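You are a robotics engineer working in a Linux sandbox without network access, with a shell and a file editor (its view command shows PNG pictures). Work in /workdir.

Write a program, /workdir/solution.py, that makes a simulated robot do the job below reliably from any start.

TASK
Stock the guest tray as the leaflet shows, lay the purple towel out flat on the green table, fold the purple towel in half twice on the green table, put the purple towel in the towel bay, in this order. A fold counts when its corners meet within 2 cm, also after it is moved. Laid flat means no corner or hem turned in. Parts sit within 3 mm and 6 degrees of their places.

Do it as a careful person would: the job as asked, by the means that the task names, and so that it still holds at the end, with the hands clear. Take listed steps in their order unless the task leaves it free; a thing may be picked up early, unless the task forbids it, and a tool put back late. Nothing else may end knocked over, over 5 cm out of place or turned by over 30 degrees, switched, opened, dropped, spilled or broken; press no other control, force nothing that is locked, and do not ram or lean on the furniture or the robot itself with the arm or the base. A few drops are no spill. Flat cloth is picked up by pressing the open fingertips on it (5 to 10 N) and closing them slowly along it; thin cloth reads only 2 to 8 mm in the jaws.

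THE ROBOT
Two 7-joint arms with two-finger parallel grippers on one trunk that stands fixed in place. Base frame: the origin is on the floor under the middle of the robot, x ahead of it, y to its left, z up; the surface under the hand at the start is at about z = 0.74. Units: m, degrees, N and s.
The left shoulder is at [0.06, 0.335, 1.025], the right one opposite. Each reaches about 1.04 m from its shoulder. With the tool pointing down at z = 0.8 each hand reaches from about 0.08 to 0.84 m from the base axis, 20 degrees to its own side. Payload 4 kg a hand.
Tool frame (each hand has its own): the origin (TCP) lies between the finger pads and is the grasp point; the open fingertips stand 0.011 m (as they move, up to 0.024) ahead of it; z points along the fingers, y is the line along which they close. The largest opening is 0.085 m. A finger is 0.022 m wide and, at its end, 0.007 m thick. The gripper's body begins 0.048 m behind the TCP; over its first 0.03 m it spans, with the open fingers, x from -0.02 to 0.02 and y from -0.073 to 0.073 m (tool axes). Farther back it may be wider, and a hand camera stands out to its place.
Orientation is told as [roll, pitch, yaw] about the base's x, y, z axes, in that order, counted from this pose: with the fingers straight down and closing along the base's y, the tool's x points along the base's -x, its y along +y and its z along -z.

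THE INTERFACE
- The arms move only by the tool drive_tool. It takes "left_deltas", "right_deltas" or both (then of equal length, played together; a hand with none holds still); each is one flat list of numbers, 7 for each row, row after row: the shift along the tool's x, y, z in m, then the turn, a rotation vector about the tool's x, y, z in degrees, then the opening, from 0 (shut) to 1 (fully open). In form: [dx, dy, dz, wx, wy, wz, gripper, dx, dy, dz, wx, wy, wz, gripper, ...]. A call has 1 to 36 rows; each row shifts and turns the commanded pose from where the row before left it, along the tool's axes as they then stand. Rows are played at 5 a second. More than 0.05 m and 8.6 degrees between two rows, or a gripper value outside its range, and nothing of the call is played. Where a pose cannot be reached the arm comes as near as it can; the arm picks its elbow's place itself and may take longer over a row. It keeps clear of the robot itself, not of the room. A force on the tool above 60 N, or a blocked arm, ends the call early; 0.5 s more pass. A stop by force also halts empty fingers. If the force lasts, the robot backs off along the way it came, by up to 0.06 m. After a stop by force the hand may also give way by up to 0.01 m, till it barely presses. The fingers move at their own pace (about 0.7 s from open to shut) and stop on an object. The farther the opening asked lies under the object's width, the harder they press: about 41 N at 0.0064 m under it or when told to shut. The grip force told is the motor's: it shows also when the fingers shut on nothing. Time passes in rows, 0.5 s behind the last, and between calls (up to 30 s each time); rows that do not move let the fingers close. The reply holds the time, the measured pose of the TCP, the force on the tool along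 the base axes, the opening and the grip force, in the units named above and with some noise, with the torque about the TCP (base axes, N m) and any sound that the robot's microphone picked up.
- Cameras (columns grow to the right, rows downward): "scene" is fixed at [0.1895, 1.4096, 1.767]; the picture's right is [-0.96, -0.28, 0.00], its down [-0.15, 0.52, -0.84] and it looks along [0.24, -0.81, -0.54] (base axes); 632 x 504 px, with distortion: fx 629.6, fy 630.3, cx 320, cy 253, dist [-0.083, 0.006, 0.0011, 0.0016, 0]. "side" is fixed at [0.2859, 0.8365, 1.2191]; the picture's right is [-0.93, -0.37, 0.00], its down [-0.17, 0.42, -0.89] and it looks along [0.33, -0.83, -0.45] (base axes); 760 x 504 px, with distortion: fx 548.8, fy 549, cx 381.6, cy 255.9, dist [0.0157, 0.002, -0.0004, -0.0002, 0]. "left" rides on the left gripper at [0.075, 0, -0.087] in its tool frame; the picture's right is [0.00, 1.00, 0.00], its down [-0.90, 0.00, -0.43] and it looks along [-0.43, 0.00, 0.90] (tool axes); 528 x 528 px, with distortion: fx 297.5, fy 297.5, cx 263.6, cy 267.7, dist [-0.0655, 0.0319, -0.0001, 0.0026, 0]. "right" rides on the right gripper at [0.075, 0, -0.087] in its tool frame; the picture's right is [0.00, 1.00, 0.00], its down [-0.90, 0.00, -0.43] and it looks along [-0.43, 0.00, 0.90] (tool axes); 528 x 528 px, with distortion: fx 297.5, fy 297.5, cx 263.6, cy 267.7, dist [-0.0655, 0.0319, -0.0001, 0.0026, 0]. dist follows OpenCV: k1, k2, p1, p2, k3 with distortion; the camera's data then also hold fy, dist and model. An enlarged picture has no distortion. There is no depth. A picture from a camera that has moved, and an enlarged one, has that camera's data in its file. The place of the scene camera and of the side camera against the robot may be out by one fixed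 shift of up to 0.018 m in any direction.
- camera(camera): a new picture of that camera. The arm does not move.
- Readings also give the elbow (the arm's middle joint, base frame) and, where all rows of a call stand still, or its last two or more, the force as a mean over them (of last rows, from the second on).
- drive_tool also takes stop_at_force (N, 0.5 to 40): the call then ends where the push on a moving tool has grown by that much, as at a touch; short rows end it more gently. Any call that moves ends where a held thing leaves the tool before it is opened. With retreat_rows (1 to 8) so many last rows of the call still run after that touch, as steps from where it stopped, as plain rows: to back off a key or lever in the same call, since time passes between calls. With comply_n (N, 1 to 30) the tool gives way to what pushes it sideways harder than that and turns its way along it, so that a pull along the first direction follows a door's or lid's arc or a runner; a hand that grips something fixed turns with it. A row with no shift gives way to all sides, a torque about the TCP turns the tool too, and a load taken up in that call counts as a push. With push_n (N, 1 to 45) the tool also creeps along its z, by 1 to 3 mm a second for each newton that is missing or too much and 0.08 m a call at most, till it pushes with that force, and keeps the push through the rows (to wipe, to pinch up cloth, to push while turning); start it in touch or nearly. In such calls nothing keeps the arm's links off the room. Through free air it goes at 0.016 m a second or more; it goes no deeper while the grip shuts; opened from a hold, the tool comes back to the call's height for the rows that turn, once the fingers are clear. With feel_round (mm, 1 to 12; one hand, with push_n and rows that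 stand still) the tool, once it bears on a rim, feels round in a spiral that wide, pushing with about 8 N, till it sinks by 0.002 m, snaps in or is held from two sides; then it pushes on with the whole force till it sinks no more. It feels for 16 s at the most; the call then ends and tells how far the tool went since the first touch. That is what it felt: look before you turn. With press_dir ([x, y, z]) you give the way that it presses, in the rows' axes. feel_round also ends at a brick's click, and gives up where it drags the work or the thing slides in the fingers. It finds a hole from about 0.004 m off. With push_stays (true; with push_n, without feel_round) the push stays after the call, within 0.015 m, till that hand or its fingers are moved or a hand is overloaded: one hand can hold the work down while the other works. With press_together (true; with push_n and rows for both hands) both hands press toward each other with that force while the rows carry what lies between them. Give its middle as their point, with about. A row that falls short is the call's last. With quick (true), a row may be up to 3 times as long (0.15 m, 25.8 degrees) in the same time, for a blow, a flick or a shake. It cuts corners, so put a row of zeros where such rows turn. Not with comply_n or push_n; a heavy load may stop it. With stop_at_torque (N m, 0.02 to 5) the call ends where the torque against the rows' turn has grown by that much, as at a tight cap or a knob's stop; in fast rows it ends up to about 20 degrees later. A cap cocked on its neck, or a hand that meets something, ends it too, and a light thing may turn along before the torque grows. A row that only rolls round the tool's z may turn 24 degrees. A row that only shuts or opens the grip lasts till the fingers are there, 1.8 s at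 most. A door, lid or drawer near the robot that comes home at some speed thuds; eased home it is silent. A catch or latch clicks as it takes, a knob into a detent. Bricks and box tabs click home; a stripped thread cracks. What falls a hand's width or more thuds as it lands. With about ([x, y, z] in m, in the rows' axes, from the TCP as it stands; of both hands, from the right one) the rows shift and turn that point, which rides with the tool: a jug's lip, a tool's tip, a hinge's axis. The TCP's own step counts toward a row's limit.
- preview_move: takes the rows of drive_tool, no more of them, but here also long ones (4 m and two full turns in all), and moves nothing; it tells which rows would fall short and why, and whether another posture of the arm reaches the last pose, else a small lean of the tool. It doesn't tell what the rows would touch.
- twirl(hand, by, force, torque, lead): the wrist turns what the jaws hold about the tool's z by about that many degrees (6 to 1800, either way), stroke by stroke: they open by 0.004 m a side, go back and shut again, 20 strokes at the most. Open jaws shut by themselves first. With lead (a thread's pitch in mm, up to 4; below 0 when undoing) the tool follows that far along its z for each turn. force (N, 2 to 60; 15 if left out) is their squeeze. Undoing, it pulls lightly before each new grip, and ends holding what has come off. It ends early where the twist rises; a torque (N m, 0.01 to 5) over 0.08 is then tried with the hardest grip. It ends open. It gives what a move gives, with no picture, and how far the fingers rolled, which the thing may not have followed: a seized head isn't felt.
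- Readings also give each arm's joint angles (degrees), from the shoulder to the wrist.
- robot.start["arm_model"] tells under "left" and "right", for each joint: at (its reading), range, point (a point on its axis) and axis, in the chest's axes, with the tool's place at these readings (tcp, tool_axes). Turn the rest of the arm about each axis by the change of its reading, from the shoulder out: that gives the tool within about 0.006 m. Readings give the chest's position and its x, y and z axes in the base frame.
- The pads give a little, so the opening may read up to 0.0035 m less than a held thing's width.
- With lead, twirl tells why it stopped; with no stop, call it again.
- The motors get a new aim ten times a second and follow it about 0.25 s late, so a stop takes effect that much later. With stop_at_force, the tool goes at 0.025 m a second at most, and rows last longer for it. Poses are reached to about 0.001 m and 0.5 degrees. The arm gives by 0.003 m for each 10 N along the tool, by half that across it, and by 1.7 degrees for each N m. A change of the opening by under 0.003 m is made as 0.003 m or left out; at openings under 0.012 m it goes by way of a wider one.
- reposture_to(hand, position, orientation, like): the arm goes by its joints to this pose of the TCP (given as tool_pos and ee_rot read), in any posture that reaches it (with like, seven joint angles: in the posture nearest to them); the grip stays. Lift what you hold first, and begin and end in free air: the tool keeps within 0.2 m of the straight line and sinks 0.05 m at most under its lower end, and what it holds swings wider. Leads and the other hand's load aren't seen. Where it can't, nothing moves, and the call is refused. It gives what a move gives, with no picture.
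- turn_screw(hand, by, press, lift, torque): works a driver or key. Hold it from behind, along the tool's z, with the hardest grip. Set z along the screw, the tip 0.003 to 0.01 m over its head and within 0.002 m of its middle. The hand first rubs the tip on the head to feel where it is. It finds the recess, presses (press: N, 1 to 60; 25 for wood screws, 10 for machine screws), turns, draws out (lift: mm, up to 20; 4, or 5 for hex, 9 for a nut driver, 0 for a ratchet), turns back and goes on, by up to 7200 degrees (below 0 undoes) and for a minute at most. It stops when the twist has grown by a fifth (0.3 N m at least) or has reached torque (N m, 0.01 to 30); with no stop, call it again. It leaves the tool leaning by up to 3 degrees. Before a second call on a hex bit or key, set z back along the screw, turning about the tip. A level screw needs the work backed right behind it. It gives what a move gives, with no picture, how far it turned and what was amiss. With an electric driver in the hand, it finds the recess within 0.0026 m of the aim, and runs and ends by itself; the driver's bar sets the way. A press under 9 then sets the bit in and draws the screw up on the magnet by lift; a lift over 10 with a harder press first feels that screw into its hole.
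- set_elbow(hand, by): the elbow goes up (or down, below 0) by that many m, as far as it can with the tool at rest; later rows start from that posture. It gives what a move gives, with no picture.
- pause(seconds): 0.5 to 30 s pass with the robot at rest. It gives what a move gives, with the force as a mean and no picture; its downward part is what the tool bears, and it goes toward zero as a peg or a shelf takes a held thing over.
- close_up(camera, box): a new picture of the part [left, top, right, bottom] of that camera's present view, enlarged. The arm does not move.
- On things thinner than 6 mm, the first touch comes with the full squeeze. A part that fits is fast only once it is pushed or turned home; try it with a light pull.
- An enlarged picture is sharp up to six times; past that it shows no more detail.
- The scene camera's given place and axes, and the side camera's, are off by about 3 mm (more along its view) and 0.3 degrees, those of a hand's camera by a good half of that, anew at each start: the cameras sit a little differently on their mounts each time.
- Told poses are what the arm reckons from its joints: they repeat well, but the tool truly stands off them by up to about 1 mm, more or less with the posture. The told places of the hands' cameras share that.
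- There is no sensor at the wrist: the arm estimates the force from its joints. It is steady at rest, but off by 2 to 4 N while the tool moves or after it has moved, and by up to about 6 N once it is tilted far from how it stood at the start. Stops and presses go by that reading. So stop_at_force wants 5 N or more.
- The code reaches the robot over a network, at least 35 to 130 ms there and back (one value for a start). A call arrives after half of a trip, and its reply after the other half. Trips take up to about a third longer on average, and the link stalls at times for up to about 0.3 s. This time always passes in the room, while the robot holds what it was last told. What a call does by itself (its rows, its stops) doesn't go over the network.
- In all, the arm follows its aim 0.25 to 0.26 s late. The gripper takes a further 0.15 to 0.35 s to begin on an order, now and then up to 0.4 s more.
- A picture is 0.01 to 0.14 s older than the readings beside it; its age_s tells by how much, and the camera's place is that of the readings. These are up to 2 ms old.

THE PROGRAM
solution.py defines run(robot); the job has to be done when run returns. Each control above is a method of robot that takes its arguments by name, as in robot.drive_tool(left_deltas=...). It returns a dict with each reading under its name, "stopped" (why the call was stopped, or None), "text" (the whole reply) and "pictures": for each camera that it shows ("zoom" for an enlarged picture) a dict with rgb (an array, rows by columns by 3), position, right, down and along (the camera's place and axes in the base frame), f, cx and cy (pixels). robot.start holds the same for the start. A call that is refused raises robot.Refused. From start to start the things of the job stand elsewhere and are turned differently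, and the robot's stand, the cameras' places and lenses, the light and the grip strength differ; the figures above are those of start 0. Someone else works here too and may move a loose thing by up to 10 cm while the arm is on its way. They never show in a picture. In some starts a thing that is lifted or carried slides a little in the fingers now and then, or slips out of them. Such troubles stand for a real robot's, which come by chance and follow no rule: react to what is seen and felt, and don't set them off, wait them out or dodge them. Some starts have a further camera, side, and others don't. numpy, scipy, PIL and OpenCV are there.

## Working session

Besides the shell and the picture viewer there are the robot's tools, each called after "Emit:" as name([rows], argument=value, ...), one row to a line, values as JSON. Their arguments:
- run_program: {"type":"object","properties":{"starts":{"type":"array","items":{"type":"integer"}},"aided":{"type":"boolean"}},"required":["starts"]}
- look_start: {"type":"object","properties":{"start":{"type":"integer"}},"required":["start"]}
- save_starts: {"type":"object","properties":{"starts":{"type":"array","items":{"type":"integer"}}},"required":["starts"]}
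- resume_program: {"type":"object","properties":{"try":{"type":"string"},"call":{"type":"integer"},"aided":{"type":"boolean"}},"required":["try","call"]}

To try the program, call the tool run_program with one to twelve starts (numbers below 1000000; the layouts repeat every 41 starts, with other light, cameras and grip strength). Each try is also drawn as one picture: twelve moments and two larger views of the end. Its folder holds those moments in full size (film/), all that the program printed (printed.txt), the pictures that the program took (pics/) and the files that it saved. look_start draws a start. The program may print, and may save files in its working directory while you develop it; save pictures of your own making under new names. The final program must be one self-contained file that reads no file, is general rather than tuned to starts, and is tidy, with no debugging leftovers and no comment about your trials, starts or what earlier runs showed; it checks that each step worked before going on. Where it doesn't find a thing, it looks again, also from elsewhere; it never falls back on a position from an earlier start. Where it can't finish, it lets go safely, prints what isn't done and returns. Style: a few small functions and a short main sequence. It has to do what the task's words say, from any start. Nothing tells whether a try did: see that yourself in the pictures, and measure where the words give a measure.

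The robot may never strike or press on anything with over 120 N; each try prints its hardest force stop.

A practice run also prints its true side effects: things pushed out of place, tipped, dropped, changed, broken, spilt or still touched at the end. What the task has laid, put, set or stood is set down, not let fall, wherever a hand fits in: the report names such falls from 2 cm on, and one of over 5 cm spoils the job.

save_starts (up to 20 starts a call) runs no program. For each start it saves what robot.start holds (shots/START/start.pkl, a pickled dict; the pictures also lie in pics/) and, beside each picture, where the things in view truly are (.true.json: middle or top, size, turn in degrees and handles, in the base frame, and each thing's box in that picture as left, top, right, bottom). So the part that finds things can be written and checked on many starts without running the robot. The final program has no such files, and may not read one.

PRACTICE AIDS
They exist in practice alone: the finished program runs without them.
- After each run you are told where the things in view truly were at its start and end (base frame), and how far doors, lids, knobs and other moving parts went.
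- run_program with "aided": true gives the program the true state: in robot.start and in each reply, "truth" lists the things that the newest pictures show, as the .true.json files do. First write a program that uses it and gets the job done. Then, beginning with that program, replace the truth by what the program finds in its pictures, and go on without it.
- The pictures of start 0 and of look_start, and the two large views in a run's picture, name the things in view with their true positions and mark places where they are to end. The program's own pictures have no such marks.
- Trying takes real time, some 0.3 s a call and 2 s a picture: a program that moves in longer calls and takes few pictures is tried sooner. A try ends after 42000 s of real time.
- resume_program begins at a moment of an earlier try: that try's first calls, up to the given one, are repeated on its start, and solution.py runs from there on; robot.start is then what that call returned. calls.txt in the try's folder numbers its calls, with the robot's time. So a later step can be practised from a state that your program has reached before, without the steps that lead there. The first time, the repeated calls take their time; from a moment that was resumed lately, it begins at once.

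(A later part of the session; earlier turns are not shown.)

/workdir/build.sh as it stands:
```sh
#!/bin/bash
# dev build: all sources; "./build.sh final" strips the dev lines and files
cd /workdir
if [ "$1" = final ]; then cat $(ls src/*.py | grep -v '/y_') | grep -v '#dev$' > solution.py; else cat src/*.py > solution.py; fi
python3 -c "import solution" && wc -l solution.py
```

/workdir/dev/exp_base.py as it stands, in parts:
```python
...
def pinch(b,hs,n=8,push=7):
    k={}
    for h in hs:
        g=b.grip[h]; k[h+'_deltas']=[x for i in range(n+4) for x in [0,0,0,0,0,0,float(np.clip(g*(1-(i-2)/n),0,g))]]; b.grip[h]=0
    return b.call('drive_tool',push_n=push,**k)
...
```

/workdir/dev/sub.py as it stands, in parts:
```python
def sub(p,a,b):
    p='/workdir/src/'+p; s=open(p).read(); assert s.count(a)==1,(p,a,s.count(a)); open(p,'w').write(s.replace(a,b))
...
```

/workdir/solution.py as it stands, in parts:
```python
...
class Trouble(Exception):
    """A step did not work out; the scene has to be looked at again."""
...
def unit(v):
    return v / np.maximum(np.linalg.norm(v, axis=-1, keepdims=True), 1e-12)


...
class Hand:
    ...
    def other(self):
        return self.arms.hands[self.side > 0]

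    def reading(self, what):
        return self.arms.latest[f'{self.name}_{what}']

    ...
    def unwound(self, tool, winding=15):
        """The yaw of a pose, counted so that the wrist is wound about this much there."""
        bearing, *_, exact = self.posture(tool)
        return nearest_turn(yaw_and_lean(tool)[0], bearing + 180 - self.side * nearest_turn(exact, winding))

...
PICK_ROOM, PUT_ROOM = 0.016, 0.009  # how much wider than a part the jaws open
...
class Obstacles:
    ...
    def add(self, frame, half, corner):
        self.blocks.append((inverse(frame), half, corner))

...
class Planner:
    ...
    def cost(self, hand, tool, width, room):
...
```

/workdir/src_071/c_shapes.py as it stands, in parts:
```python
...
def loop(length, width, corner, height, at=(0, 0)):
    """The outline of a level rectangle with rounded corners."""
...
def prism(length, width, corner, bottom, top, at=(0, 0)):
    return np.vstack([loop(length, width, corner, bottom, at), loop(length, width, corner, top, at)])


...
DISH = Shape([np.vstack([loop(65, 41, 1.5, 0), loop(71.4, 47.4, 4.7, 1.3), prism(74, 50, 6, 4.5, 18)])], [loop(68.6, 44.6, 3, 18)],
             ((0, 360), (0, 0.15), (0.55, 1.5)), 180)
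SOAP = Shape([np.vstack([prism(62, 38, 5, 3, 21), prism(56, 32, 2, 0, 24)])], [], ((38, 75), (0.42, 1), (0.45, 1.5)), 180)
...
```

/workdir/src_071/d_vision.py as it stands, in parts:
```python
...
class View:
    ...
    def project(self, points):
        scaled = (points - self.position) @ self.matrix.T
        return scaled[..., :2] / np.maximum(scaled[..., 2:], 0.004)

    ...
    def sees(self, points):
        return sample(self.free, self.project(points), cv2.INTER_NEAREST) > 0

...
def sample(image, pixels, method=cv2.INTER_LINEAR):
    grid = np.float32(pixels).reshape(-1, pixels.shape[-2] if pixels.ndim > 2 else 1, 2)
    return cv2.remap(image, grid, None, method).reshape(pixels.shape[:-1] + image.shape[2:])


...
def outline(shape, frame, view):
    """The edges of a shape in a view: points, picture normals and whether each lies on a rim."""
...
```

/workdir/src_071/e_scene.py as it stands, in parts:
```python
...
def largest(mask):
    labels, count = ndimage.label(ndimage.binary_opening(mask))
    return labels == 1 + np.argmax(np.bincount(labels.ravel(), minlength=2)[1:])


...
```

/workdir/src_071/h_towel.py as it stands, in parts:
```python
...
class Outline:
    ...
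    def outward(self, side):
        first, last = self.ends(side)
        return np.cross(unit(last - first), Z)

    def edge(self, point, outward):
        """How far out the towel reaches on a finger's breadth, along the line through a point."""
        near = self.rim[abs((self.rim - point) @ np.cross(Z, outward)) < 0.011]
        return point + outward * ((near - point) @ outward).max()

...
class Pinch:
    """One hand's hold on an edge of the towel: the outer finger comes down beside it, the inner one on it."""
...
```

```bash
cd /workdir; cat src/f_planning.py
```

```text
# ---------------------------------------------------------------- planning

BACK_OFF = 0.065
PICK_ROOM, PUT_ROOM = 0.016, 0.009  # how much wider than a part the jaws open
APART = 0.21  # how far a working hand keeps from the parked one
LEANS = sorted([*range(-165, 181, 15), -23, 23], key=abs)
RIGHTING = pose(0.023 * X, turn(Y, 60)) @ pose(-0.023 * X)  # a lid that is let go leaning like this tips onto its foot


@lru_cache(maxsize=None)
def hand_points(millimetres):
    """Points all over the gripper's surface at this opening."""
    points = []
    for low, high in hand_blocks(millimetres / 1000):
        spacing = 0.007 if high[2] > -0.02 else 0.014
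        grid = np.array(list(itertools.product(*(np.linspace(a, b, 2 + int((b - a) / spacing)) for a, b in zip(low, high)))))
        points.append(grid[(np.isclose(grid, low) | np.isclose(grid, high)).any(1)])
    return np.vstack(points)


def backed(tool, by=BACK_OFF):
    return tool @ pose(-Z * by)


def at_least(tool, height):
    return moved(tool, Z * max(0, height - tool[2, 3]))


class Obstacles:
    """Everything known to be in a hand's way, as boxes and upright cylinders."""

    def __init__(self, scene, but=None, towel=False):
        self.blocks = [(pose((0, 0, -0.5)), np.array([0.17, 0.6, 0.4]), 0)]  # the robot's own stand
        for thing in [scene.tray, scene.board, scene.leaflet, *scene.holders, *scene.parts]:
            if thing.frame is not None and thing is not but:
                for block in thing.shape.blocks or thing.shape.solids:
                    half = np.ptp(block, axis=0) / 2
                    self.add(thing.frame @ pose(block.min(0) + half), half, 0 if thing.shape.symmetry else half[0])
        if towel and scene.towel.any():
            middle, size, yaw = cv2.minAreaRect(np.float32(GRID[scene.towel][:, :2]))
            self.add(pose((*middle, TABLE), turn(Z, yaw)), np.array([size[0] / 2, size[1] / 2, 0.04]), 0.02)

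    def add(self, frame, half, corner):
        self.blocks.append((inverse(frame), half, corner))

    def gaps(self, points):
        """How near the points come to the table and to each block."""
        middle = (points.min(0) + points.max(0)) / 2
        radius = distance(points.max(0), middle)
        gaps = [points[:, 2].min() - TABLE]
        for into, half, corner in self.blocks:
            if np.linalg.norm(np.maximum(abs(place(into, middle)) - half, 0)) < radius + 0.03:
                x, y, z = (abs(place(into, points)) - half + (corner, corner, 0)).T
                side = np.hypot(np.maximum(x, 0), np.maximum(y, 0)) - corner
                gaps.append(np.hypot(np.maximum(side, 0), np.maximum(z, 0)).min())
        return np.array(gaps)


def routes(hand, goal):
    """The corners of ways to a pose: straight ones and then ones that swing aside, the lowest first."""
    aside = np.cross(Z, unit(flat(goal[:3, 3] - hand.aim[:3, 3])))
    for detour, height in itertools.product((0, 0.1, -0.1), np.arange(min(hand.aim[2, 3], goal[2, 3]), 1.16, 0.015)):
        over = at_least(goal, height)
        via = moved(over, detour * aside)
        if not detour or keeps_its_side(hand, via):
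            yield [within_reach(hand, corner) for corner in (at_least(hand.aim, height), via, over, goal)]


def travel(scene, hand, goal, opening=None):
    """Queue a move to a pose, by the first route that passes everything."""
    obstacles = Obstacles(scene, but=hand.load, towel=True)
    points = hand_points(round(1000 * max(hand.opening, opening or 0)))
    if hand.load:
        load = hand.load.shape
        points = np.vstack([points, place(hand.held, load.points[::3]), place(hand.held, (load.points[::3] + load.middle) / 2)])

    def gap(tool):
        return min(obstacles.gaps(place(tool, points)).min(), hand.posture(tool)[1] - 0.24)

    def passes(route, margin):
        start, yaw = hand.aim, hand.yaw
        for corner, need in zip(route, (min(margin, gap(start)) - 0.003, margin, margin, min(margin, gap(goal)) - 0.003)):
            way, yaw = hand.path(start, yaw, corner, 0.02)
            if any(gap(tool) < need for tool in way):
                return False
            start = corner
        return True

    clear = (route for margin in (0.018, 0.006) for route in routes(hand, goal) if passes(route, margin))
    route = next(clear, None) or [within_reach(hand, corner) for corner in (at_least(hand.aim, 1.15), at_least(goal, 1.15), goal)]
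    if len(route) < 4 or not passes(route, 0.018) or not np.allclose(route[1], route[2]): note('ROUTE', hand.name, len(route), [mm(c[:3, 3]) for c in route], round(gap(hand.aim), 3), round(gap(goal), 3))  #dev
    for corner in route:
        if not np.allclose(corner, hand.aim, atol=1e-5):
            hand.go(corner, opening, 0.025 if hand.load else 0.045).step(hand.aim)
    return hand


def within_reach(hand, tool):
    """The pose, drawn in toward the shoulder if the arm is too short for it."""
    while hand.posture(tool)[1] > 0.73:
        tool = moved(tool, 0.003 * unit(flat(hand.shoulder - backed(tool, WRIST_TO_TOOL)[:3, 3])))
    return tool


def keeps_its_side(hand, tool):
    ends = place(tool, [0 * Z, -WRIST_TO_TOOL * Z])
    return (hand.side * (ends[:, 1] - PARKING[hand.other.name][1])).min() > APART


def park(scene, hand):
    spot = scene.lookout(hand, PARKING[hand.name])
    if not np.allclose(hand.aim, spot, atol=0.02):
        travel(scene, hand, spot, JAWS)
    hand.arrive()


@dataclass
class Plan:
    """A way to move a part: the tool's pose in the part's frame, and the part's pose at the end."""
    cost: float
    hand: Hand
    grip: np.ndarray
    width: float
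    goal: np.ndarray


def cheapest(plans):
    return min(plans, key=lambda plan: plan.cost, default=None)


def grips(part, lean):
    """(tool pose in the part's frame, width) for each direction in which the jaws can close on it."""
    sine, cosine, middle = abs(np.sin(np.radians(lean))), np.cos(np.radians(lean)), part.shape.middle
    tips = middle + (Z * (part.pinch + 8 * sine) / 1000 - middle) * cosine
    for angle in range(0, 360, 90 if part.shape.symmetry else 15):
        width = part.width / 1000 if part.width else part.shape.size[1 - angle // 90 % 2]
        past_axis = (min(width, 0.056) - 0.015) / 4 * sine ** 2
        if part.shape is LID and abs(lean) > 60:  # by its rim instead of its knob
            tips, width, past_axis = 0.0075 * Z, LID.size[0], 0.008
        yield backed(pose(tips, turn(Z, angle) @ turn(Y, lean) @ DOWN), tip_ahead(width) - past_axis), width


def standing(shape, start, spot, step):
    """The poses in which a part that comes from this pose can be let go, so that it stands on a spot."""
    lean = RIGHTING if shape is LID and tilt_of(start) > 60 else np.eye(4)
    return [pose(spot, turn(Z, yaw)) @ lean for yaw in range(0, 360, step)]


def settled(shape, frame):
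    """Where a part comes to rest that is let go in this pose."""
    return frame @ inverse(RIGHTING) if shape is LID and 45 < tilt_of(frame) < 75 else frame


class Planner:
    """Chooses how to take hold of one part, so that the hand is clear both there and at the goal."""

    def __init__(self, scene, part):
        self.scene, self.part, self.costs = scene, part, {}
        self.obstacles = Obstacles(scene, but=part)

    def cost(self, hand, tool, width, room):
        key = hand, width, room, (np.round(tool, 3) + 0.0).tobytes()
        if key not in self.costs:
            self.costs[key] = np.inf
            if tool[2, 2] < -0.45 and keeps_its_side(hand, tool) and hand.reaches(tool) and hand.reaches(backed(tool)):
                opened = hand_points(round(1000 * min(width + room, JAWS)))
                points = [place(backed(tool, by), opened) for by in (0, 0.03, BACK_OFF)]
                gaps = self.obstacles.gaps(np.vstack(points + [place(tool, hand_points(round(1000 * width)))]))
                if gaps.min() > 0.0008:
                    _, span, _, _, winding = hand.posture(tool)
                    self.costs[key] = (2 * np.square(np.maximum(1 - gaps / 0.015, 0)).sum()
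                                       + max(abs(winding) - 150, 0) / 30 + max(span - 0.69, 0) * 10)
        return self.costs[key]

    def viewing(self, tool, goal):
        """What it costs if the camera at this pose has a poor view of the seat and the tray."""
        camera, hole = place(tool, CAMERA_MOUNT) + Z * self.part.depth, goal[:3, 3] + Z * self.part.depth
        hidden = self.obstacles.gaps(np.linspace(camera, hole, 30)[:-6]).min() < 0.009
        off_axis = angle_between(tool[:3, :3] @ CAMERA_AXIS, hole - camera)
        return (2.5 * hidden + max(off_axis - 20, 0) / 3
                + angle_between(flat(tool[:3, 0]), flat(self.scene.tray.middle - hole)) / 90)

    def plans(self, hand, start, goals, seating=False):
        """The possible plans to take the part from a pose to one of the goals."""
        found = []
        for lean in LEANS:
            if found and cheapest(found).cost < abs(lean) / 15 + 1.5:
                break
            for grip, width in grips(self.part, lean):
                pick = start @ grip
                if abs(pick[2, 1]) > 0.4 or np.isinf(self.cost(hand, pick, width, PICK_ROOM)):
                    continue
                yaw = hand.unwound(pick)
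                cost = (self.cost(hand, pick, width, PICK_ROOM) + abs(lean) / 20 + abs(yaw - hand.yaw) / 500
                        + 2 * abs(pick[2, 1]) + max(angle_between(pick[:3, 2], -Z) - 45, 0) / 20)
                for goal in goals:
                    put = goal @ grip
                    total = cost + self.cost(hand, put, width, PUT_ROOM)
                    if np.isfinite(total):
                        total += abs(hand.unwound(put) - yaw) / 400 + (self.viewing(put, goal) if seating else 0)
                        found.append(Plan(total, hand, grip, width, goal))
        return found

    def to_seat(self, start):
        """The best plan for the right hand to take the part from this pose to its seat, if any."""
        seat, shape = self.scene.seat(self.part), self.part.shape
        goals = [seat @ pose(rotation=turn(Z, spin)) for spin in range(0, 360, 360 if shape.label else shape.symmetry or 15)]
        return cheapest(self.plans(self.scene.arms.right, start, goals, seating=True))

    def to_relay(self):
        """The best plan to stand the part where the right hand can take it on from, if any."""
        shape = self.part.shape
        for spot, hand in itertools.product(relay_spots(self.scene, self.part), self.scene.arms.hands):
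            goals = standing(shape, self.part.frame, spot, 15)
            plans = self.plans(hand, self.part.frame, goals)
            best = [cheapest(plan for plan in plans if plan.goal is goal) for goal in goals]
            best = sorted(filter(None, best), key=lambda plan: plan.cost)[:24 if shape.label else 12 if shape.symmetry else 1]
            options = [(plan.cost + onward.cost, plan) for plan in best if (onward := self.to_seat(settled(shape, plan.goal)))]
            if options:
                return min(options, key=by_score)[1]
        return None

    def to_turn_over(self):
        """The best plan to lay an awkward part down on its side, turned so that it can be stood up, if any."""
        hands, shape = self.scene.arms.hands, self.part.shape
        for spot in relay_spots(self.scene, self.part):
            upright = standing(shape, pose(spot, shape.sides[0]), spot, 45)
            options = []
            for yaw, tip in itertools.product(range(0, 360, 30), shape.sides):
                goals = [resting(shape, turn(Z, yaw) @ tip @ turn(Z, roll), spot, TABLE)
                         for roll in range(0, 360, 180 if shape.symmetry else 30)]
                there = cheapest(plan for hand in hands for plan in self.plans(hand, self.part.frame, goals))
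                onward = there and cheapest(plan for hand in hands for plan in self.plans(hand, there.goal, upright))
                options += [(there.cost + onward.cost, there)] if onward else []
            if options:
                return min(options, key=by_score)[1]
        return None


def relay_spots(scene, part):
    """Bare spots of the table that both hands reach, the roomiest first."""
    on_table = place(part.frame, part.shape.points)[:, 2].min() < TABLE + 0.003
    bare = scene.bare | (away_from(part.middle) < 0.04) & scene.table & ~scene.towel & on_table
    bare &= ~scene.tray.covers(GRID) & ~scene.board.covers(GRID)
    for other in scene.parts:
        if other is not part and other.frame is not None:
            bare &= away_from(other.middle) > 0.04
    room = ndimage.distance_transform_edt(ndimage.binary_closing(bare, iterations=2)) * CELL
    worth = np.minimum(room, 0.055) + 0.3 * np.minimum(ndimage.distance_transform_edt(scene.table) * CELL, 0.15)
    worth -= 0.04 * abs(GRID[..., 1] - (scene.tray.middle[1] + 0.42)) + 0.1 * np.maximum(GRID[..., 0] - 0.5, 0)
    for hand in scene.arms.hands:
        worth -= np.maximum(away_from(hand.shoulder) - 0.66, 0) + np.maximum(0.33 - away_from(hand.shoulder), 0)
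    worth[(room < 0.035) | (GRID[..., 1] > PARKING['left'][1] - APART - 0.02)] = -1
    for _ in range(3):
        spot = GRID[np.unravel_index(worth.argmax(), worth.shape)]
        if worth.max() > -1:
            yield spot
        worth[away_from(spot) < 0.06] = -1
```

```bash
cd /workdir; cat src/h_towel.py
```

```text
# ---------------------------------------------------------------- the towel

SIDE, LAYER = 0.317, 0.006
BITE = 0.05  # how far the jaws are open when they come down on an edge
OUTSIDE = 0.004  # how far outside an edge the outer finger comes down
FLAP = 0.045  # how far a pinched edge unrolls when it is let go
SKEWS = (0.016, 0.001)  # how far the left and the right corner are led to the right in the first fold
EXTRA_LEANS = sorted((max(along, -2 * along) + 3 * abs(across), along, across)
                     for along in range(-30, 41, 5) for across in range(-18, 19, 6))
# The last stations of the fingertips that lay the folded towel down: ahead, aside, height, and the hand's lean.
# Leaning back over the towel lifts the lowest corners, so that they fall with the others; the pull aside smooths it.
STRAIGHT = [(-0.03, 0, 0.045, 10), (0, 0, 0.025, 10)]
SMOOTHING = [(-0.055, 0.018, 0.045, 10), (-0.005, 0.018, 0.025, -25), (0, -0.005, 0.025, -25)]
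ALL_LAYERS = 0.0116  # the least that the jaws read when they have a sure hold on four layers
PACKET_BITES = (0.064, 0.07, 0.078)
SWERVE = 3  # how far the folded towel turns to the right when it is drawn by a hold beside its middle
PACKET = Shape([prism(175, 100, 0, 0, 120)], [], None, 180)  # the folded towel, hanging from the jaws


@dataclass
class Outline:
    """The towel from above. Its corners run far left, near left, near right, far right."""
    corners: np.ndarray
    area: float
    rim: np.ndarray

    @property
    def middle(self):
        return self.corners.mean(0)

    @property
    def lengths(self):
        return np.linalg.norm(self.corners - np.roll(self.corners, -1, axis=0), axis=1)

    def ends(self, side):
        return self.corners[side % 4], self.corners[(side + 1) % 4]

    def outward(self, side):
        first, last = self.ends(side)
        return np.cross(unit(last - first), Z)

    def edge(self, point, outward):
        """How far out the towel reaches on a finger's breadth, along the line through a point."""
        near = self.rim[abs((self.rim - point) @ np.cross(Z, outward)) < 0.011]
        return point + outward * ((near - point) @ outward).max()

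    def shown_in(self, view, height):
        """Whether the towel still ends here, as far as the view tells."""
        inward = 0.012 * unit(self.middle - self.rim)
        inside, outside = self.rim + Z * height + inward, self.rim + Z * height - inward
        purple = view.coloured(TOWEL_COLOUR)
        agree = (sample(purple, view.project(inside)) - sample(purple, view.project(outside)))[view.sees(inside) & view.sees(outside)]
        note('shown', len(agree), round(float(agree.mean()), 2))  #dev
        return agree.sum() >= 0.6 * len(agree)

    def measures(self, depth, width, tolerance):
        """Whether it is a full rectangle of this size."""
        diagonals = np.linalg.norm(self.corners[:2] - self.corners[2:], axis=1)
        return (abs(self.lengths - (depth, width, depth, width)).max() < tolerance and np.ptp(diagonals) < 2 * tolerance
                and abs(self.area - depth * width) < tolerance * (depth + width))


LEFT, NEAR, RIGHT, FAR = range(4)


@dataclass
class Pinch:
    """One hand's hold on an edge of the towel: the outer finger comes down beside it, the inner one on it."""
    hand: Hand
    edge: np.ndarray
    outward: np.ndarray
    sense: int  # on which side the hand's camera is
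    width: float
    layers: int = 1

    def tool(self, tips, outward=None, tilt=0):
        """The pose with the shut fingertips at this point."""
        outward = self.outward if outward is None else outward
        return backed(tool_pose(tips, heading(outward) + 90 * self.sense, np.cross(Z, outward) * tilt), tip_ahead(0))

    @property
    def flap(self):
        """How much of the towel comes into the jaws."""
        return self.width - OUTSIDE

    def closing(self, width):
        """The pose at this opening with the inner finger on its spot and the outer one low over the table."""
        tilt = np.radians(5 * self.layers)
        tilt = min(tilt, 0.003 * self.layers / max(width, 0.001))
        inner = self.edge - self.outward * self.flap + Z * (0.0035 * self.layers)
        middle = inner + (self.outward * np.cos(tilt) - Z * np.sin(tilt)) * width / 2
        return backed(self.tool(middle, tilt=np.degrees(tilt)), tip_ahead(width) - tip_ahead(0))

    @property
    def start(self):
        return self.closing(self.width)


def sharpened(corner, neighbours, rim):
    """Where the two edges meet that run from a rounded corner toward its neighbours."""
    normals, offsets = [], []
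    for neighbour in neighbours:
        along = unit(neighbour - corner)
        ahead, aside = (rim - corner) @ along, (rim - corner) @ (-along[1], along[0])
        near = rim[(0.008 < ahead) & (ahead < 0.045) & (abs(aside) < 0.007)]
        if len(near) < 10:
            return corner
        normals.append(np.linalg.svd(near - near.mean(0))[2][1])
        offsets.append(normals[-1] @ near.mean(0))
    meeting = np.linalg.lstsq(normals, offsets, rcond=None)[0]
    return meeting if distance(meeting, corner) < 0.008 else corner


def trace(scene, views, height):
    """The outline, in these views, of the towel with its edges at this height."""
    steps = np.arange(-0.3, 0.3, 0.001)
    points = GRID[scene.towel].mean(0) + steps[:, None, None] * X + steps[:, None] * Y + height * Z
    patch = largest(overhead(views, [view.coloured(TOWEL_COLOUR) for view in views], points) > 0.6)
    if patch.sum() < 5000:
        raise Trouble('the towel is not to be seen')
    patch = ndimage.binary_fill_holes(patch)
    rim = points[ndimage.binary_dilation(patch) & ~patch][:, :2]
    hull = cv2.approxPolyDP(cv2.convexHull(np.float32(rim)), 0.001, True)[:, 0]
    rough = np.array(max(itertools.combinations(hull, 4), key=lambda four: cv2.contourArea(np.array(four))), float)
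    rough = np.roll(rough, -rough.sum(1).argmax(), axis=0)
    corners = [sharpened(rough[i], rough[[i - 1, i - 3]], rim) for i in range(4)]
    return Outline(np.insert(corners, 2, TABLE, axis=1), patch.sum() * 1e-6, np.insert(rim, 2, TABLE, axis=1))


def look_at_towel(scene, layers):
    """Look down on the towel with both cameras."""
    for _ in range(2):
        if not scene.towel.any():
            raise Trouble('the towel is not to be seen')
        middle = GRID[scene.towel].mean(0)
        for hand in scene.arms.hands:
            over = tool_pose(flat(middle) + (0, 0.145 * hand.side, 1.06), 90 * hand.side)
            travel(scene, hand, within_reach(hand, over), JAWS)
        scene.arms.play()
        views = [scene.look(hand) for hand in scene.arms.hands]
        scene.map_table(views)
        if scene.towel.any() and distance(GRID[scene.towel].mean(0), middle) < 0.06:
            break
    outline = trace(scene, views, LAYER * layers)
    tnote('look', outline, views)  #dev
    return outline


def together(goals, stride=0.02):
    """Queue straight moves that the hands begin and end together."""
    rows = max(len(hand.path(hand.aim, hand.yaw, goal, stride)[0]) for hand, goal in goals.items())
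    for hand, goal in goals.items():
        hand.go(goal, rows=rows)


def take(scene, pinches, outline=None):
    """Press the open fingertips down, and draw the outer finger in while the inner one holds still."""
    for pinch in pinches:
        travel(scene, pinch.hand, backed(pinch.start, 0.06), pinch.width)
    scene.arms.play()
    for pinch in pinches:
        pinch.hand.arrive()
    if outline and not outline.shown_in(scene.look(pinch.hand), LAYER * pinch.layers):
        raise Trouble('the towel is no longer where it was')
    together({pinch.hand: moved(pinch.start, 0.002 * Z) for pinch in pinches})
    scene.arms.play()
    for pinch in pinches:
        widths = pinch.width * np.clip(np.arange(13, -4, -1) / 11, 0, 1)
        offset = pinch.hand.aim @ inverse(pinch.start)
        for leading, width in zip(widths[1:], widths):
            pinch.hand.step(offset @ pinch.closing((leading + width) / 2), width)
    scene.arms.play(push_n=7)
    tnote('pinched', [(p.hand.name, p.hand.reading('width'), 'G%.1f' % p.hand.reading('grip_force'), p.hand.reading('force'), np.round(p.hand.aim[:3, 3], 4), round((p.edge - place(p.hand.aim, 0.024 * Z)) @ p.outward, 4), p.hand.reading('joint angles')) for p in pinches])  #dev
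    if not all(min(0.0026 * pinch.layers, 0.008) < pinch.hand.reading('width') < 0.012 + 0.003 * pinch.layers for pinch in pinches):
        raise Trouble('the fingers missed the towel')


def let_go(scene, hands, *strokes):
    """Open the jaws in strokes, each a shift of the hands and an opening, and rise."""
    for hand in hands:
        for shift, width in strokes:
            start, opening = hand.aim, max(hand.opening, hand.reading('width'))
            for part in (1 / 4, 2 / 4, 3 / 4, 1, 1):
                hand.step(within_reach(hand, moved(start, shift * part)), opening + (width - opening) * part)
        for rise, stride in ((0.03, 0.01), (0.05, 0.025)):
            hand.go(within_reach(hand, moved(hand.aim, rise * Z)), stride=stride)
    scene.arms.play()
    tnote('let go')  #dev


def unroll(scene, hands, onward):
    """Let go of an edge that has been turned over: it is curled up in the jaws, and has to unroll onward."""
    let_go(scene, hands, (-0.018 * onward, 0.043), (0.045 * onward + 0.004 * Z, 0.06))


def hem_pinches(scene, outline, side, insets, width):
    """Both hands' holds on the near or far hem, so far from its left and right end."""
    ends = sorted(outline.ends(side), key=lambda corner: -corner[1])
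    along, outward = unit(ends[0] - ends[1]), outline.outward(side)
    return [Pinch(hand, outline.edge(end - along * inset * hand.side, outward), outward, hand.side * int(np.sign(outward[0])), width)
            for hand, end, inset in zip(scene.arms.hands, ends, insets)]


def flat_spot(scene):
    """The pose of the square of table where the spread towel has most room and both hands reach it."""
    free = scene.table
    for thing in (scene.tray, scene.board, scene.leaflet):
        free = free & ~thing.covers(GRID)
    room = np.minimum(ndimage.distance_transform_edt(free) * CELL, 0.035)
    room += 0.1 * np.minimum(ndimage.distance_transform_edt(~scene.tray.covers(GRID)) * CELL, 0.1)
    middles, best = GRID[::2, ::2].reshape(-1, 3), (-np.inf, None)
    square = np.array([turn(Z, yaw) @ (0.5, at, 0) for yaw in range(0, 360, 90) for at in np.arange(-0.5, 0.5, 0.1)]) * SIDE
    for yaw in range(-20, 21, 5):
        worth = on_grid(room, middles[:, None] + square @ turn(Z, yaw).T).min(1) - 1e-4 * abs(yaw) - 0.02 * middles[:, 0]
        for hand in scene.arms.hands:
            far, near = (np.linalg.norm(flat(middles + turn(Z, yaw) @ (ahead, 0.13 * hand.side, 0) - hand.shoulder), axis=1)
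                         for ahead in (0.14, -0.12))
            worth -= np.maximum(far - 0.7, 0) + np.maximum(0.29 - near, 0)
        best = max(best, (worth.max(), pose(middles[worth.argmax()], turn(Z, yaw))), key=by_score)
    note('flat spot', round(best[0], 4), show(best[1]))  #dev
    return best[1]


def draw_out(scene, outline, side, lift):
    """Take the near or far hem with both hands and draw the towel out over the table, if need be after lifting it clear."""
    spot, insets = flat_spot(scene), (0.02, 0.02) if lift else (0.06, 0.016)
    pinches = hem_pinches(scene, outline, side, insets, BITE if lift else 0.047)
    take(scene, pinches)
    span = min(distance(pinches[0].edge, pinches[1].edge) + 0.01, SIDE - sum(insets) - 0.004)
    outward, hanging = spot[:3, 0] * (1 if side == FAR else -1), SIDE - BITE

    def carry(onward, height, stride):
        middle = spot[:3, 3] + outward * (onward - SIDE / 2) + spot[:3, 1] * (insets[1] - insets[0]) / 2 + Z * height
        lean = -90 * max(height - 0.03, 0) * np.sign(outward[0])
        tools = [pinch.tool(middle + spot[:3, 1] * pinch.hand.side * span / 2, outward, lean) for pinch in pinches]
        together({pinch.hand: within_reach(pinch.hand, tool) for pinch, tool in zip(pinches, tools)}, stride)

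    together({pinch.hand: moved(pinch.hand.aim, 0.02 * Z) for pinch in pinches}, 0.01)
    if lift:
        carry(SIDE / 2 + (outline.middle - spot[:3, 3]) @ outward, hanging + 0.03, 0.025)
        carry(-0.015, hanging + 0.03, 0.025)
        carry(-0.015, hanging + 0.01, 0.025)
        carry(hanging - 0.025, 0.03, 0.02)
    carry(hanging, 0.03, 0.012)
    carry(hanging, 0.015, 0.012)
    scene.arms.play()
    tnote('laid')  #dev
    let_go(scene, scene.arms.hands, (0 * Z, 0.05))


def lay_flat(scene):
    """Draw the towel out till it lies flat, and tell its outline. A pleat left at one hem falls out when the other is taken."""
    for attempt, side in enumerate((NEAR, NEAR, FAR, NEAR, FAR, None)):
        outline = look_at_towel(scene, 1)
        if outline.measures(SIDE, SIDE, 0.018):
            return outline
        if side:
            draw_out(scene, outline, side, lift=attempt > 0)
    raise Trouble('the towel does not lie flat')


def turn_over(scene, pinches, targets, height):
    """Carry the pinched edge in an arc, till the fingertips stand over the targets at this height."""
    starts = [place(pinch.hand.aim, tip_ahead(0) * Z) for pinch in pinches]
    for angle in np.linspace(0, np.pi, 17)[1:]:
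        part, rise = (1 - np.cos(angle)) / 2, Z * (0.105 * np.sin(angle) + height)
        together({pinch.hand: pinch.tool(start + ((target - start) * part + rise) * angle / np.pi)
                  for pinch, start, target in zip(pinches, starts, targets)}, 0.04)
    scene.arms.play()
    tnote('turned')  #dev


def fold_toward(scene):
    """The first fold, once the towel lies flat: both hands lay the far hem on the near one.

    The upper layer goes a little to the right, since it gains on the lower one in the second fold.
    """
    outline = lay_flat(scene)
    scene.hem = outline.ends(NEAR)
    pinches = hem_pinches(scene, outline, FAR, (0.016, 0.016), BITE)
    take(scene, pinches, outline)
    onward = outline.outward(NEAR)
    right = np.cross(Z, onward)
    targets = [corner - onward * FLAP + right * (0.016 * hand.side + skew)
               for hand, corner, skew in zip(scene.arms.hands, outline.ends(NEAR), SKEWS)]
    turn_over(scene, pinches, targets, 0.022)
    unroll(scene, scene.arms.hands, onward)


def ease(obstacles, pinch, tools):
    """How well a hand gets to these poses: clear of everything, and well within its reach."""
    points = hand_points(round(1000 * pinch.width))
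    gap = min(min(obstacles.gaps(place(tool, points))[1:], default=1) for tool in tools)
    _, spans, _, _, windings = zip(*map(pinch.hand.posture, tools))
    strain = 0.1 * max(max(spans) - 0.66, 0) + 1e-4 * max(np.abs(windings).max() - 120, 0)
    return min(gap, 0.02) - strain - sum(not pinch.hand.reaches(tool) for tool in tools)


def near_corners(outline, hem):
    """Where the near corners of the folded strip lie, going by its outline and by where the lower hem lay before."""
    if max(np.linalg.norm(outline.rim - corner, axis=1).min() for corner in hem) > 0.018:
        hem = outline.ends(NEAR)
    leftward = unit(hem[0] - hem[1])
    onward = np.cross(Z, leftward)
    for corner, outward in zip(hem, (leftward, -leftward)):
        overhang = (outline.edge(corner - 0.025 * outward, onward) - corner) @ onward
        yield outline.edge(corner - 0.022 * onward, outward) + onward * (0.022 + min(overhang, overhang / 2))


def fold_across(scene):
    """The second fold: one hand lays the left end on the right one, so that the near corners meet."""
    outline = look_at_towel(scene, 2)
    if not outline.measures(SIDE / 2, SIDE, 0.04):
        raise Trouble('the towel is not folded in half')
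    left, right = near_corners(outline, scene.hem)
    outward = unit(left - right)
    onward = np.cross(Z, outward)
    edge = outline.edge(left - onward * 0.067, outward)
    target = edge - outward * ((2 * edge - left - right) @ outward - FLAP + 0.005) - onward * 0.002
    options = [Pinch(hand, edge, outward, sense, BITE, 2) for hand in scene.arms.hands for sense in (1, -1)]
    obstacles = Obstacles(scene)
    pinch = max(options, key=lambda option: ease(obstacles, option, [option.start, option.tool(target + 0.03 * Z)]))
    note('AIM', mm([left, right, edge, target]), pinch.hand.name, pinch.sense)  #dev
    park(scene, pinch.hand.other)
    take(scene, [pinch], outline)
    turn_over(scene, [pinch], [target], 0.034)
    unroll(scene, [pinch.hand], -outward)


def laying(pinch, outline, tips, outward, ending):
    """The poses that lay the hanging towel down till the fingertips are over a point, and what their leans cost."""
    hanging = (pinch.edge - outline.edge(pinch.edge, -pinch.outward)) @ pinch.outward - pinch.flap
    ahead, aside, *_ = ending[0]
    stations = [(ahead + 0.03 - hanging, aside, hanging + clearance, 10) for clearance in (0.05, 0.02)] + ending
    sideways, yaw, way, cost = np.cross(Z, outward), heading(outward) + 90 * pinch.sense, [], 0
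    for ahead, aside, height, lean in stations:
        at = tips + outward * ahead + sideways * aside + Z * height
        for awkwardness, along, across in EXTRA_LEANS:
            tool = backed(tool_pose(at, yaw, (lean + along) * sideways + across * outward), tip_ahead(0))
            if pinch.hand.reaches(tool):
                break
        way.append(tool)
        cost += (5 if lean < 0 else 1) * awkwardness
    return way, cost


def plan_stowing(scene, outline, bite):
    """The best hold on the folded towel's open end, the way it then points in the bay, and the poses that lay it there."""
    hand, obstacles = scene.arms.right, Obstacles(scene)
    outward = unit(np.mean(outline.ends(RIGHT), axis=0) - np.mean(outline.ends(LEFT), axis=0))
    edge = outline.edge(outline.middle + 0.024 * outline.outward(NEAR), outward)
    options = []
    for sense, quarter in itertools.product((1, -1), range(4)):
        pinch = Pinch(hand, edge, outward, sense, bite, 4)
        tips = (edge - outward * (pinch.flap - 0.002) - outline.middle) @ turn(Z, heading(outward))
        laid = scene.bay @ pose(rotation=turn(Z, 90 * quarter + SWERVE))
        way, leaning = laying(pinch, outline, place(laid, tips), laid[:3, 0], SMOOTHING)
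        turning = abs(hand.unwound(way[0]) - hand.unwound(pinch.start))
        options.append((ease(obstacles, pinch, [pinch.start, *way]) - 2e-5 * turning - 5e-5 * leaning, pinch, laid[:3, 0], way))
    note('stow options', [round(float(o[0]), 4) for o in options], [np.int32(yaw_and_lean(t)[1] @ pose(rotation=turn(Z, heading(max(options, key=by_score)[2])))[:3, :2]).tolist() for t in max(options, key=by_score)[3]])  #dev
    return max(options, key=by_score)[1:]


def lies_in_bay(scene):
    """Look down on the bay, find the tray again, and tell whether the towel lies within the bay's walls."""
    hand, middle = scene.arms.right, scene.bay[:3, 3]
    travel(scene, hand, within_reach(hand, tool_pose(middle + 0.28 * Z, heading(middle - hand.shoulder))), JAWS).arrive()
    view = scene.look(hand)
    sight_tray(scene, view, BAY)
    if sample(view.coloured(TOWEL_COLOUR), view.project(place(scene.bay, loop(150, 150, 40, 15)))).mean() < 0.3:
        return False
    scene.map_table([view])
    outline = trace(scene, [view], 0.03)
    tnote('stowed', outline, [view])  #dev
    note('in bay', mm(place(inverse(scene.bay), outline.rim).min(0)), mm(place(inverse(scene.bay), outline.rim).max(0)))  #dev
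    if abs(place(inverse(scene.bay), outline.rim)).max() > 0.11:
        raise Trouble('the towel lies over the wall of the bay')
    return True


def let_packet_go(scene, pinch, outward):
    """Open the jaws with the inner finger at rest, so that the layers unroll without being drawn along."""
    let_go(scene, [pinch.hand], (outward * (pinch.width - pinch.hand.reading('width')) / 2 + 0.005 * Z, pinch.flap))


def lift_packet(scene, hand):
    """Pick the folded towel up, with a deeper bite if the lowest layer is barely held. Tells how to lay it down."""
    for bite in PACKET_BITES:
        if bite < VAR.get('bite', 0): continue  #dev
        outline = look_at_towel(scene, 4)
        if not outline.measures(SIDE / 2, SIDE / 2, 0.035):
            raise Trouble('the towel is not folded in half twice')
        pinch, onward, way = plan_stowing(scene, outline, bite)
        *rising, lowest = laying(pinch, outline, pinch.edge - pinch.outward * pinch.flap, pinch.outward, STRAIGHT)[0]
        park(scene, hand.other)
        take(scene, [pinch], outline)
        hand.go(lowest, stride=0.018)
        if hand.reading('width') > ALL_LAYERS or bite == PACKET_BITES[-1]:
            break
        let_packet_go(scene, pinch, pinch.outward)
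    for tool in rising[::-1]:
        hand.go(tool, stride=0.018)
    hand.play()
    tnote('lifted')  #dev
    hand.load, hand.held, scene.towel = Thing('towel', PACKET), np.eye(4), np.zeros_like(scene.towel)
    return pinch, onward, way


def stow(scene):
    """Take the folded towel by its open end, which keeps the layers together, and lay it into the bay spine first."""
    hand = scene.arms.right
    if VAR.get('plan'): trial(scene)  #dev
    if lies_in_bay(scene):
        return
    pinch, onward, way = lift_packet(scene, hand)
    travel(scene, hand, way[0]).play()
    tnote('over')  #dev
    for tool in way[1:]:
        hand.go(tool, stride=0.015)
    hand.play()
    tnote('in', (hand.reading('width'), hand.reading('grip_force'), hand.reading('force')))  #dev
    hand.load = None
    let_packet_go(scene, pinch, onward)
    note('bay', show(scene.bay), 'outward', np.round(onward, 2))  #dev
    if not lies_in_bay(scene):
        raise Trouble('the towel has not reached the bay')
```

```bash
cd /workdir; ./build.sh final; awk '{ if (length($0)>130) n++; if (length($0)>m) m=length($0)} END{print "over130",n,"max",m}' solution.py; grep -n -E "note\(|tnote|DEV|VAR|keep\(|truly|dump\(|watch\(|inject|fault\(|traceback|open\(|pickle|truth|trial" solution.py; python3 - <<'E'
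import ast,re,builtins
src=open('solution.py').read(); t=ast.parse(src)
defs=set()
for n in ast.walk(t):
    if isinstance(n,(ast.FunctionDef,ast.ClassDef)): defs.add(n.name)
for n in t.body:
    if isinstance(n,ast.Assign):
        for x in ast.walk(n):
            if isinstance(x,ast.Name) and isinstance(x.ctx,ast.Store): defs.add(x.id)
    if isinstance(n,(ast.Import,ast.ImportFrom)):
        for a in n.names: defs.add(a.asname or a.name)
print('used once:',[d for d in defs if len(re.findall(r'\b'+d+r'\b',src))<2])
stored={x.id for x in ast.walk(t) if isinstance(x,ast.Name) and isinstance(x.ctx,ast.Store)}|{a.arg for x in ast.walk(t) if isinstance(x,ast.arguments) for a in x.args+x.kwonlyargs+[y for y in (x.vararg,x.kwarg) if y]}|defs|{h.name for h in ast.walk(t) if isinstance(h,ast.ExceptHandler)}
print('undefined:',{x.id for x in ast.walk(t) if isinstance(x,ast.Name) and x.id not in stored and not hasattr(builtins,x.id)})
L=sorted(((n.end_lineno-n.lineno+1,n.name) for n in ast.walk(t) if isinstance(n,ast.FunctionDef)),reverse=True); print(L[:12], len(L))
E
cp solution.py final_072.py; cp -r src src_072
python3 - <<'E'
used={127,128,131,134,155,160,161,208,218,220,225,229,232,235,335,339,343,352,358,362,364,399,413,425,430,438,441,445,495,499,502,505,507,512,516,520,522,525,527,528}
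from collections import Counter
c=Counter(u%41 for u in used); print(sorted(c.items())); print([l for l in range(41) if l not in c])
E
```

```text
2001 solution.py
over130 12 max 144
used once: []
undefined: set()
[(36, 'seat'), (26, 'travel'), (26, 'pick'), (24, 'draw_out'), (23, 'corner_first'), (22, 'find_part'), (21, 'likeness'), (21, 'check_seated'), (20, 'play'), (20, 'plans'), (19, 'take'), (19, 'relay_spots')] 200
[(3, 3), (4, 1), (5, 1), (7, 2), (8, 1), (10, 1), (11, 2), (13, 2), (15, 4), (20, 3), (24, 3), (27, 1), (28, 2), (30, 4), (31, 1), (32, 1), (33, 1), (34, 1), (35, 2), (36, 2), (37, 1), (38, 1)]
[0, 1, 2, 6, 9, 12, 14, 16, 17, 18, 19, 21, 22, 23, 25, 26, 29, 39, 40]
```

```bash
cd /workdir; awk 'length($0)>130 {print FILENAME":"FNR": "$0}' src/[a-h]_*.py src/z_main.py | grep -v '#dev$'
```

```text
src/c_shapes.py:75: DISH = Shape([np.vstack([loop(65, 41, 1.5, 0), loop(71.4, 47.4, 4.7, 1.3), prism(74, 50, 6, 4.5, 18)])], [loop(68.6, 44.6, 3, 18)],
src/d_vision.py:17:         self.rgb = cv2.undistort(np.float32(picture['rgb'][..., :3] / 255 * balance), lens, np.array(picture.get('dist', [0.0] * 5)))
src/d_vision.py:120:     return corners[side] + part[:, None] * np.diff(corners, axis=0)[side], unit(np.diff(pixels, axis=0)[side, ::-1] * (sense, -sense))
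src/d_vision.py:254:     printed, seen = (unit((each - (each @ weights)[..., None] / (weights.sum() + 1e-9)) * weights ** 0.5) for each in (lettering, ink))
src/e_scene.py:150:             self.table = cv2.fillConvexPoly(np.uint8(self.table), cv2.convexHull(cv2.findNonZero(np.uint8(largest(green)))), 1) > 0
src/e_scene.py:167:         return [other for other in self.parts if other is not part and not other.lost and {other.shape, part.shape} != {DISH, SOAP}]
src/g_parts.py:4: NUDGES = np.array([(0, 0, 0), (0, 0, 0), (1, 0, 0), (0, 1, 0), (-1, 0, 0), (0, -1, 0), (1, -1, 0), (-1, 1, 0), (1, 1, 0), (-1, -1, 0)]) * 0.0007
src/g_parts.py:135:     slid = [moved(tool @ pose(rotation=turn(Y, angle)) @ hand.held, -Z * drop) for angle in angles for drop in np.arange(0, 0.013, 0.002)]
src/g_parts.py:186:         costs = [planner.cost(hand, goal @ grip, hand.reading('width'), PUT_ROOM) + abs(hand.unwound(goal @ grip) - hand.yaw) / 400
src/h_towel.py:53:         agree = (sample(purple, view.project(inside)) - sample(purple, view.project(outside)))[view.sees(inside) & view.sees(outside)]
src/h_towel.py:175:     if not all(min(0.0026 * pinch.layers, 0.008) < pinch.hand.reading('width') < 0.012 + 0.003 * pinch.layers for pinch in pinches):
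src/h_towel.py:201:     return [Pinch(hand, outline.edge(end - along * inset * hand.side, outward), outward, hand.side * int(np.sign(outward[0])), width)
```

```bash
cd /workdir/dev; python3 - <<'E'
from sub import *
sub('c_shapes.py',"""prism(74, 50, 6, 4.5, 18)])], [loop(68.6, 44.6, 3, 18)],
             ((0, 360), (0, 0.15), (0.55, 1.5)), 180)""","""prism(74, 50, 6, 4.5, 18)])],
             [loop(68.6, 44.6, 3, 18)], ((0, 360), (0, 0.15), (0.55, 1.5)), 180)""")
sub('d_vision.py',"""        self.rgb = cv2.undistort(np.float32(picture['rgb'][..., :3] / 255 * balance), lens, np.array(picture.get('dist', [0.0] * 5)))
""","""        distortion = np.array(picture.get('dist', [0.0] * 5))
        self.rgb = cv2.undistort(np.float32(picture['rgb'][..., :3] / 255 * balance), lens, distortion)
""")
sub('d_vision.py',"""    return corners[side] + part[:, None] * np.diff(corners, axis=0)[side], unit(np.diff(pixels, axis=0)[side, ::-1] * (sense, -sense))
""","""    normals = unit(np.diff(pixels, axis=0)[side, ::-1] * (sense, -sense))
    return corners[side] + part[:, None] * np.diff(corners, axis=0)[side], normals
""")
sub('d_vision.py',"""    printed, seen = (unit((each - (each @ weights)[..., None] / (weights.sum() + 1e-9)) * weights ** 0.5) for each in (lettering, ink))
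""","""    printed, seen = (unit((each - (each @ weights)[..., None] / (weights.sum() + 1e-9)) * weights ** 0.5)
                     for each in (lettering, ink))
""")
sub('e_scene.py',"""            self.table = cv2.fillConvexPoly(np.uint8(self.table), cv2.convexHull(cv2.findNonZero(np.uint8(largest(green)))), 1) > 0
""","""            hull = cv2.convexHull(cv2.findNonZero(np.uint8(largest(green))))
            self.table = cv2.fillConvexPoly(np.uint8(self.table), hull, 1) > 0
""")
sub('e_scene.py',"""        return [other for other in self.parts if other is not part and not other.lost and {other.shape, part.shape} != {DISH, SOAP}]
""","""        return [other for other in self.parts
                if other is not part and not other.lost and {other.shape, part.shape} != {DISH, SOAP}]
""")
sub('g_parts.py',"""NUDGES = np.array([(0, 0, 0), (0, 0, 0), (1, 0, 0), (0, 1, 0), (-1, 0, 0), (0, -1, 0), (1, -1, 0), (-1, 1, 0), (1, 1, 0), (-1, -1, 0)]) * 0.0007
""","""NUDGES = 0.0007 * np.array([(0, 0, 0), (0, 0, 0), (1, 0, 0), (0, 1, 0), (-1, 0, 0), (0, -1, 0),
                            (1, -1, 0), (-1, 1, 0), (1, 1, 0), (-1, -1, 0)])
""")
sub('g_parts.py',"""@ hand.held, -Z * drop) for angle in angles for drop in np.arange(0, 0.013, 0.002)]
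""","""@ hand.held, -Z * drop)
            for angle in angles for drop in np.arange(0, 0.013, 0.002)]
""")
sub('g_parts.py',"""        costs = [planner.cost(hand, goal @ grip, hand.reading('width'), PUT_ROOM) + abs(hand.unwound(goal @ grip) - hand.yaw) / 400
                 for goal in goals]
""","""        costs = [planner.cost(hand, goal @ grip, hand.reading('width'), PUT_ROOM)
                 + abs(hand.unwound(goal @ grip) - hand.yaw) / 400 for goal in goals]
""")
sub('h_towel.py',"""        agree = (sample(purple, view.project(inside)) - sample(purple, view.project(outside)))[view.sees(inside) & view.sees(outside)]
""","""        seen = view.sees(inside) & view.sees(outside)
        agree = (sample(purple, view.project(inside)) - sample(purple, view.project(outside)))[seen]
""")
sub('h_towel.py',"""    if not all(min(0.0026 * pinch.layers, 0.008) < pinch.hand.reading('width') < 0.012 + 0.003 * pinch.layers for pinch in pinches):
        raise Trouble('the fingers missed the towel')
""","""    for pinch in pinches:
        if not min(0.0026 * pinch.layers, 0.008) < pinch.hand.reading('width') < 0.012 + 0.003 * pinch.layers:
            raise Trouble('the fingers missed the towel')
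""")
sub('h_towel.py',"""    return [Pinch(hand, outline.edge(end - along * inset * hand.side, outward), outward, hand.side * int(np.sign(outward[0])), width)
""","""    facing = int(np.sign(outward[0]))
    return [Pinch(hand, outline.edge(end - along * inset * hand.side, outward), outward, hand.side * facing, width)
""")
E
cd ..; ./build.sh final; awk '{ if (length($0)>130) n++} END{print "over130",n+0}' solution.py; diff final_072.py solution.py | grep -c '^>' ; cp solution.py final_072.py; rm -rf src_072; cp -r src src_072
python3 -c "
for l in [0, 1, 2, 6, 9, 12, 14, 16, 17, 18, 19, 21, 22, 23, 25, 26, 29, 39, 40]: print(l, 41*(25+l%7)+l, end='; ')"
```

```text
2011 solution.py
over130 0
25
0 1025; 1 1067; 2 1109; 6 1277; 9 1116; 12 1242; 14 1039; 16 1123; 17 1165; 18 1207; 19 1249; 21 1046; 22 1088; 23 1130; 25 1214; 26 1256; 29 1095; 39 1228; 40 1270; 
```

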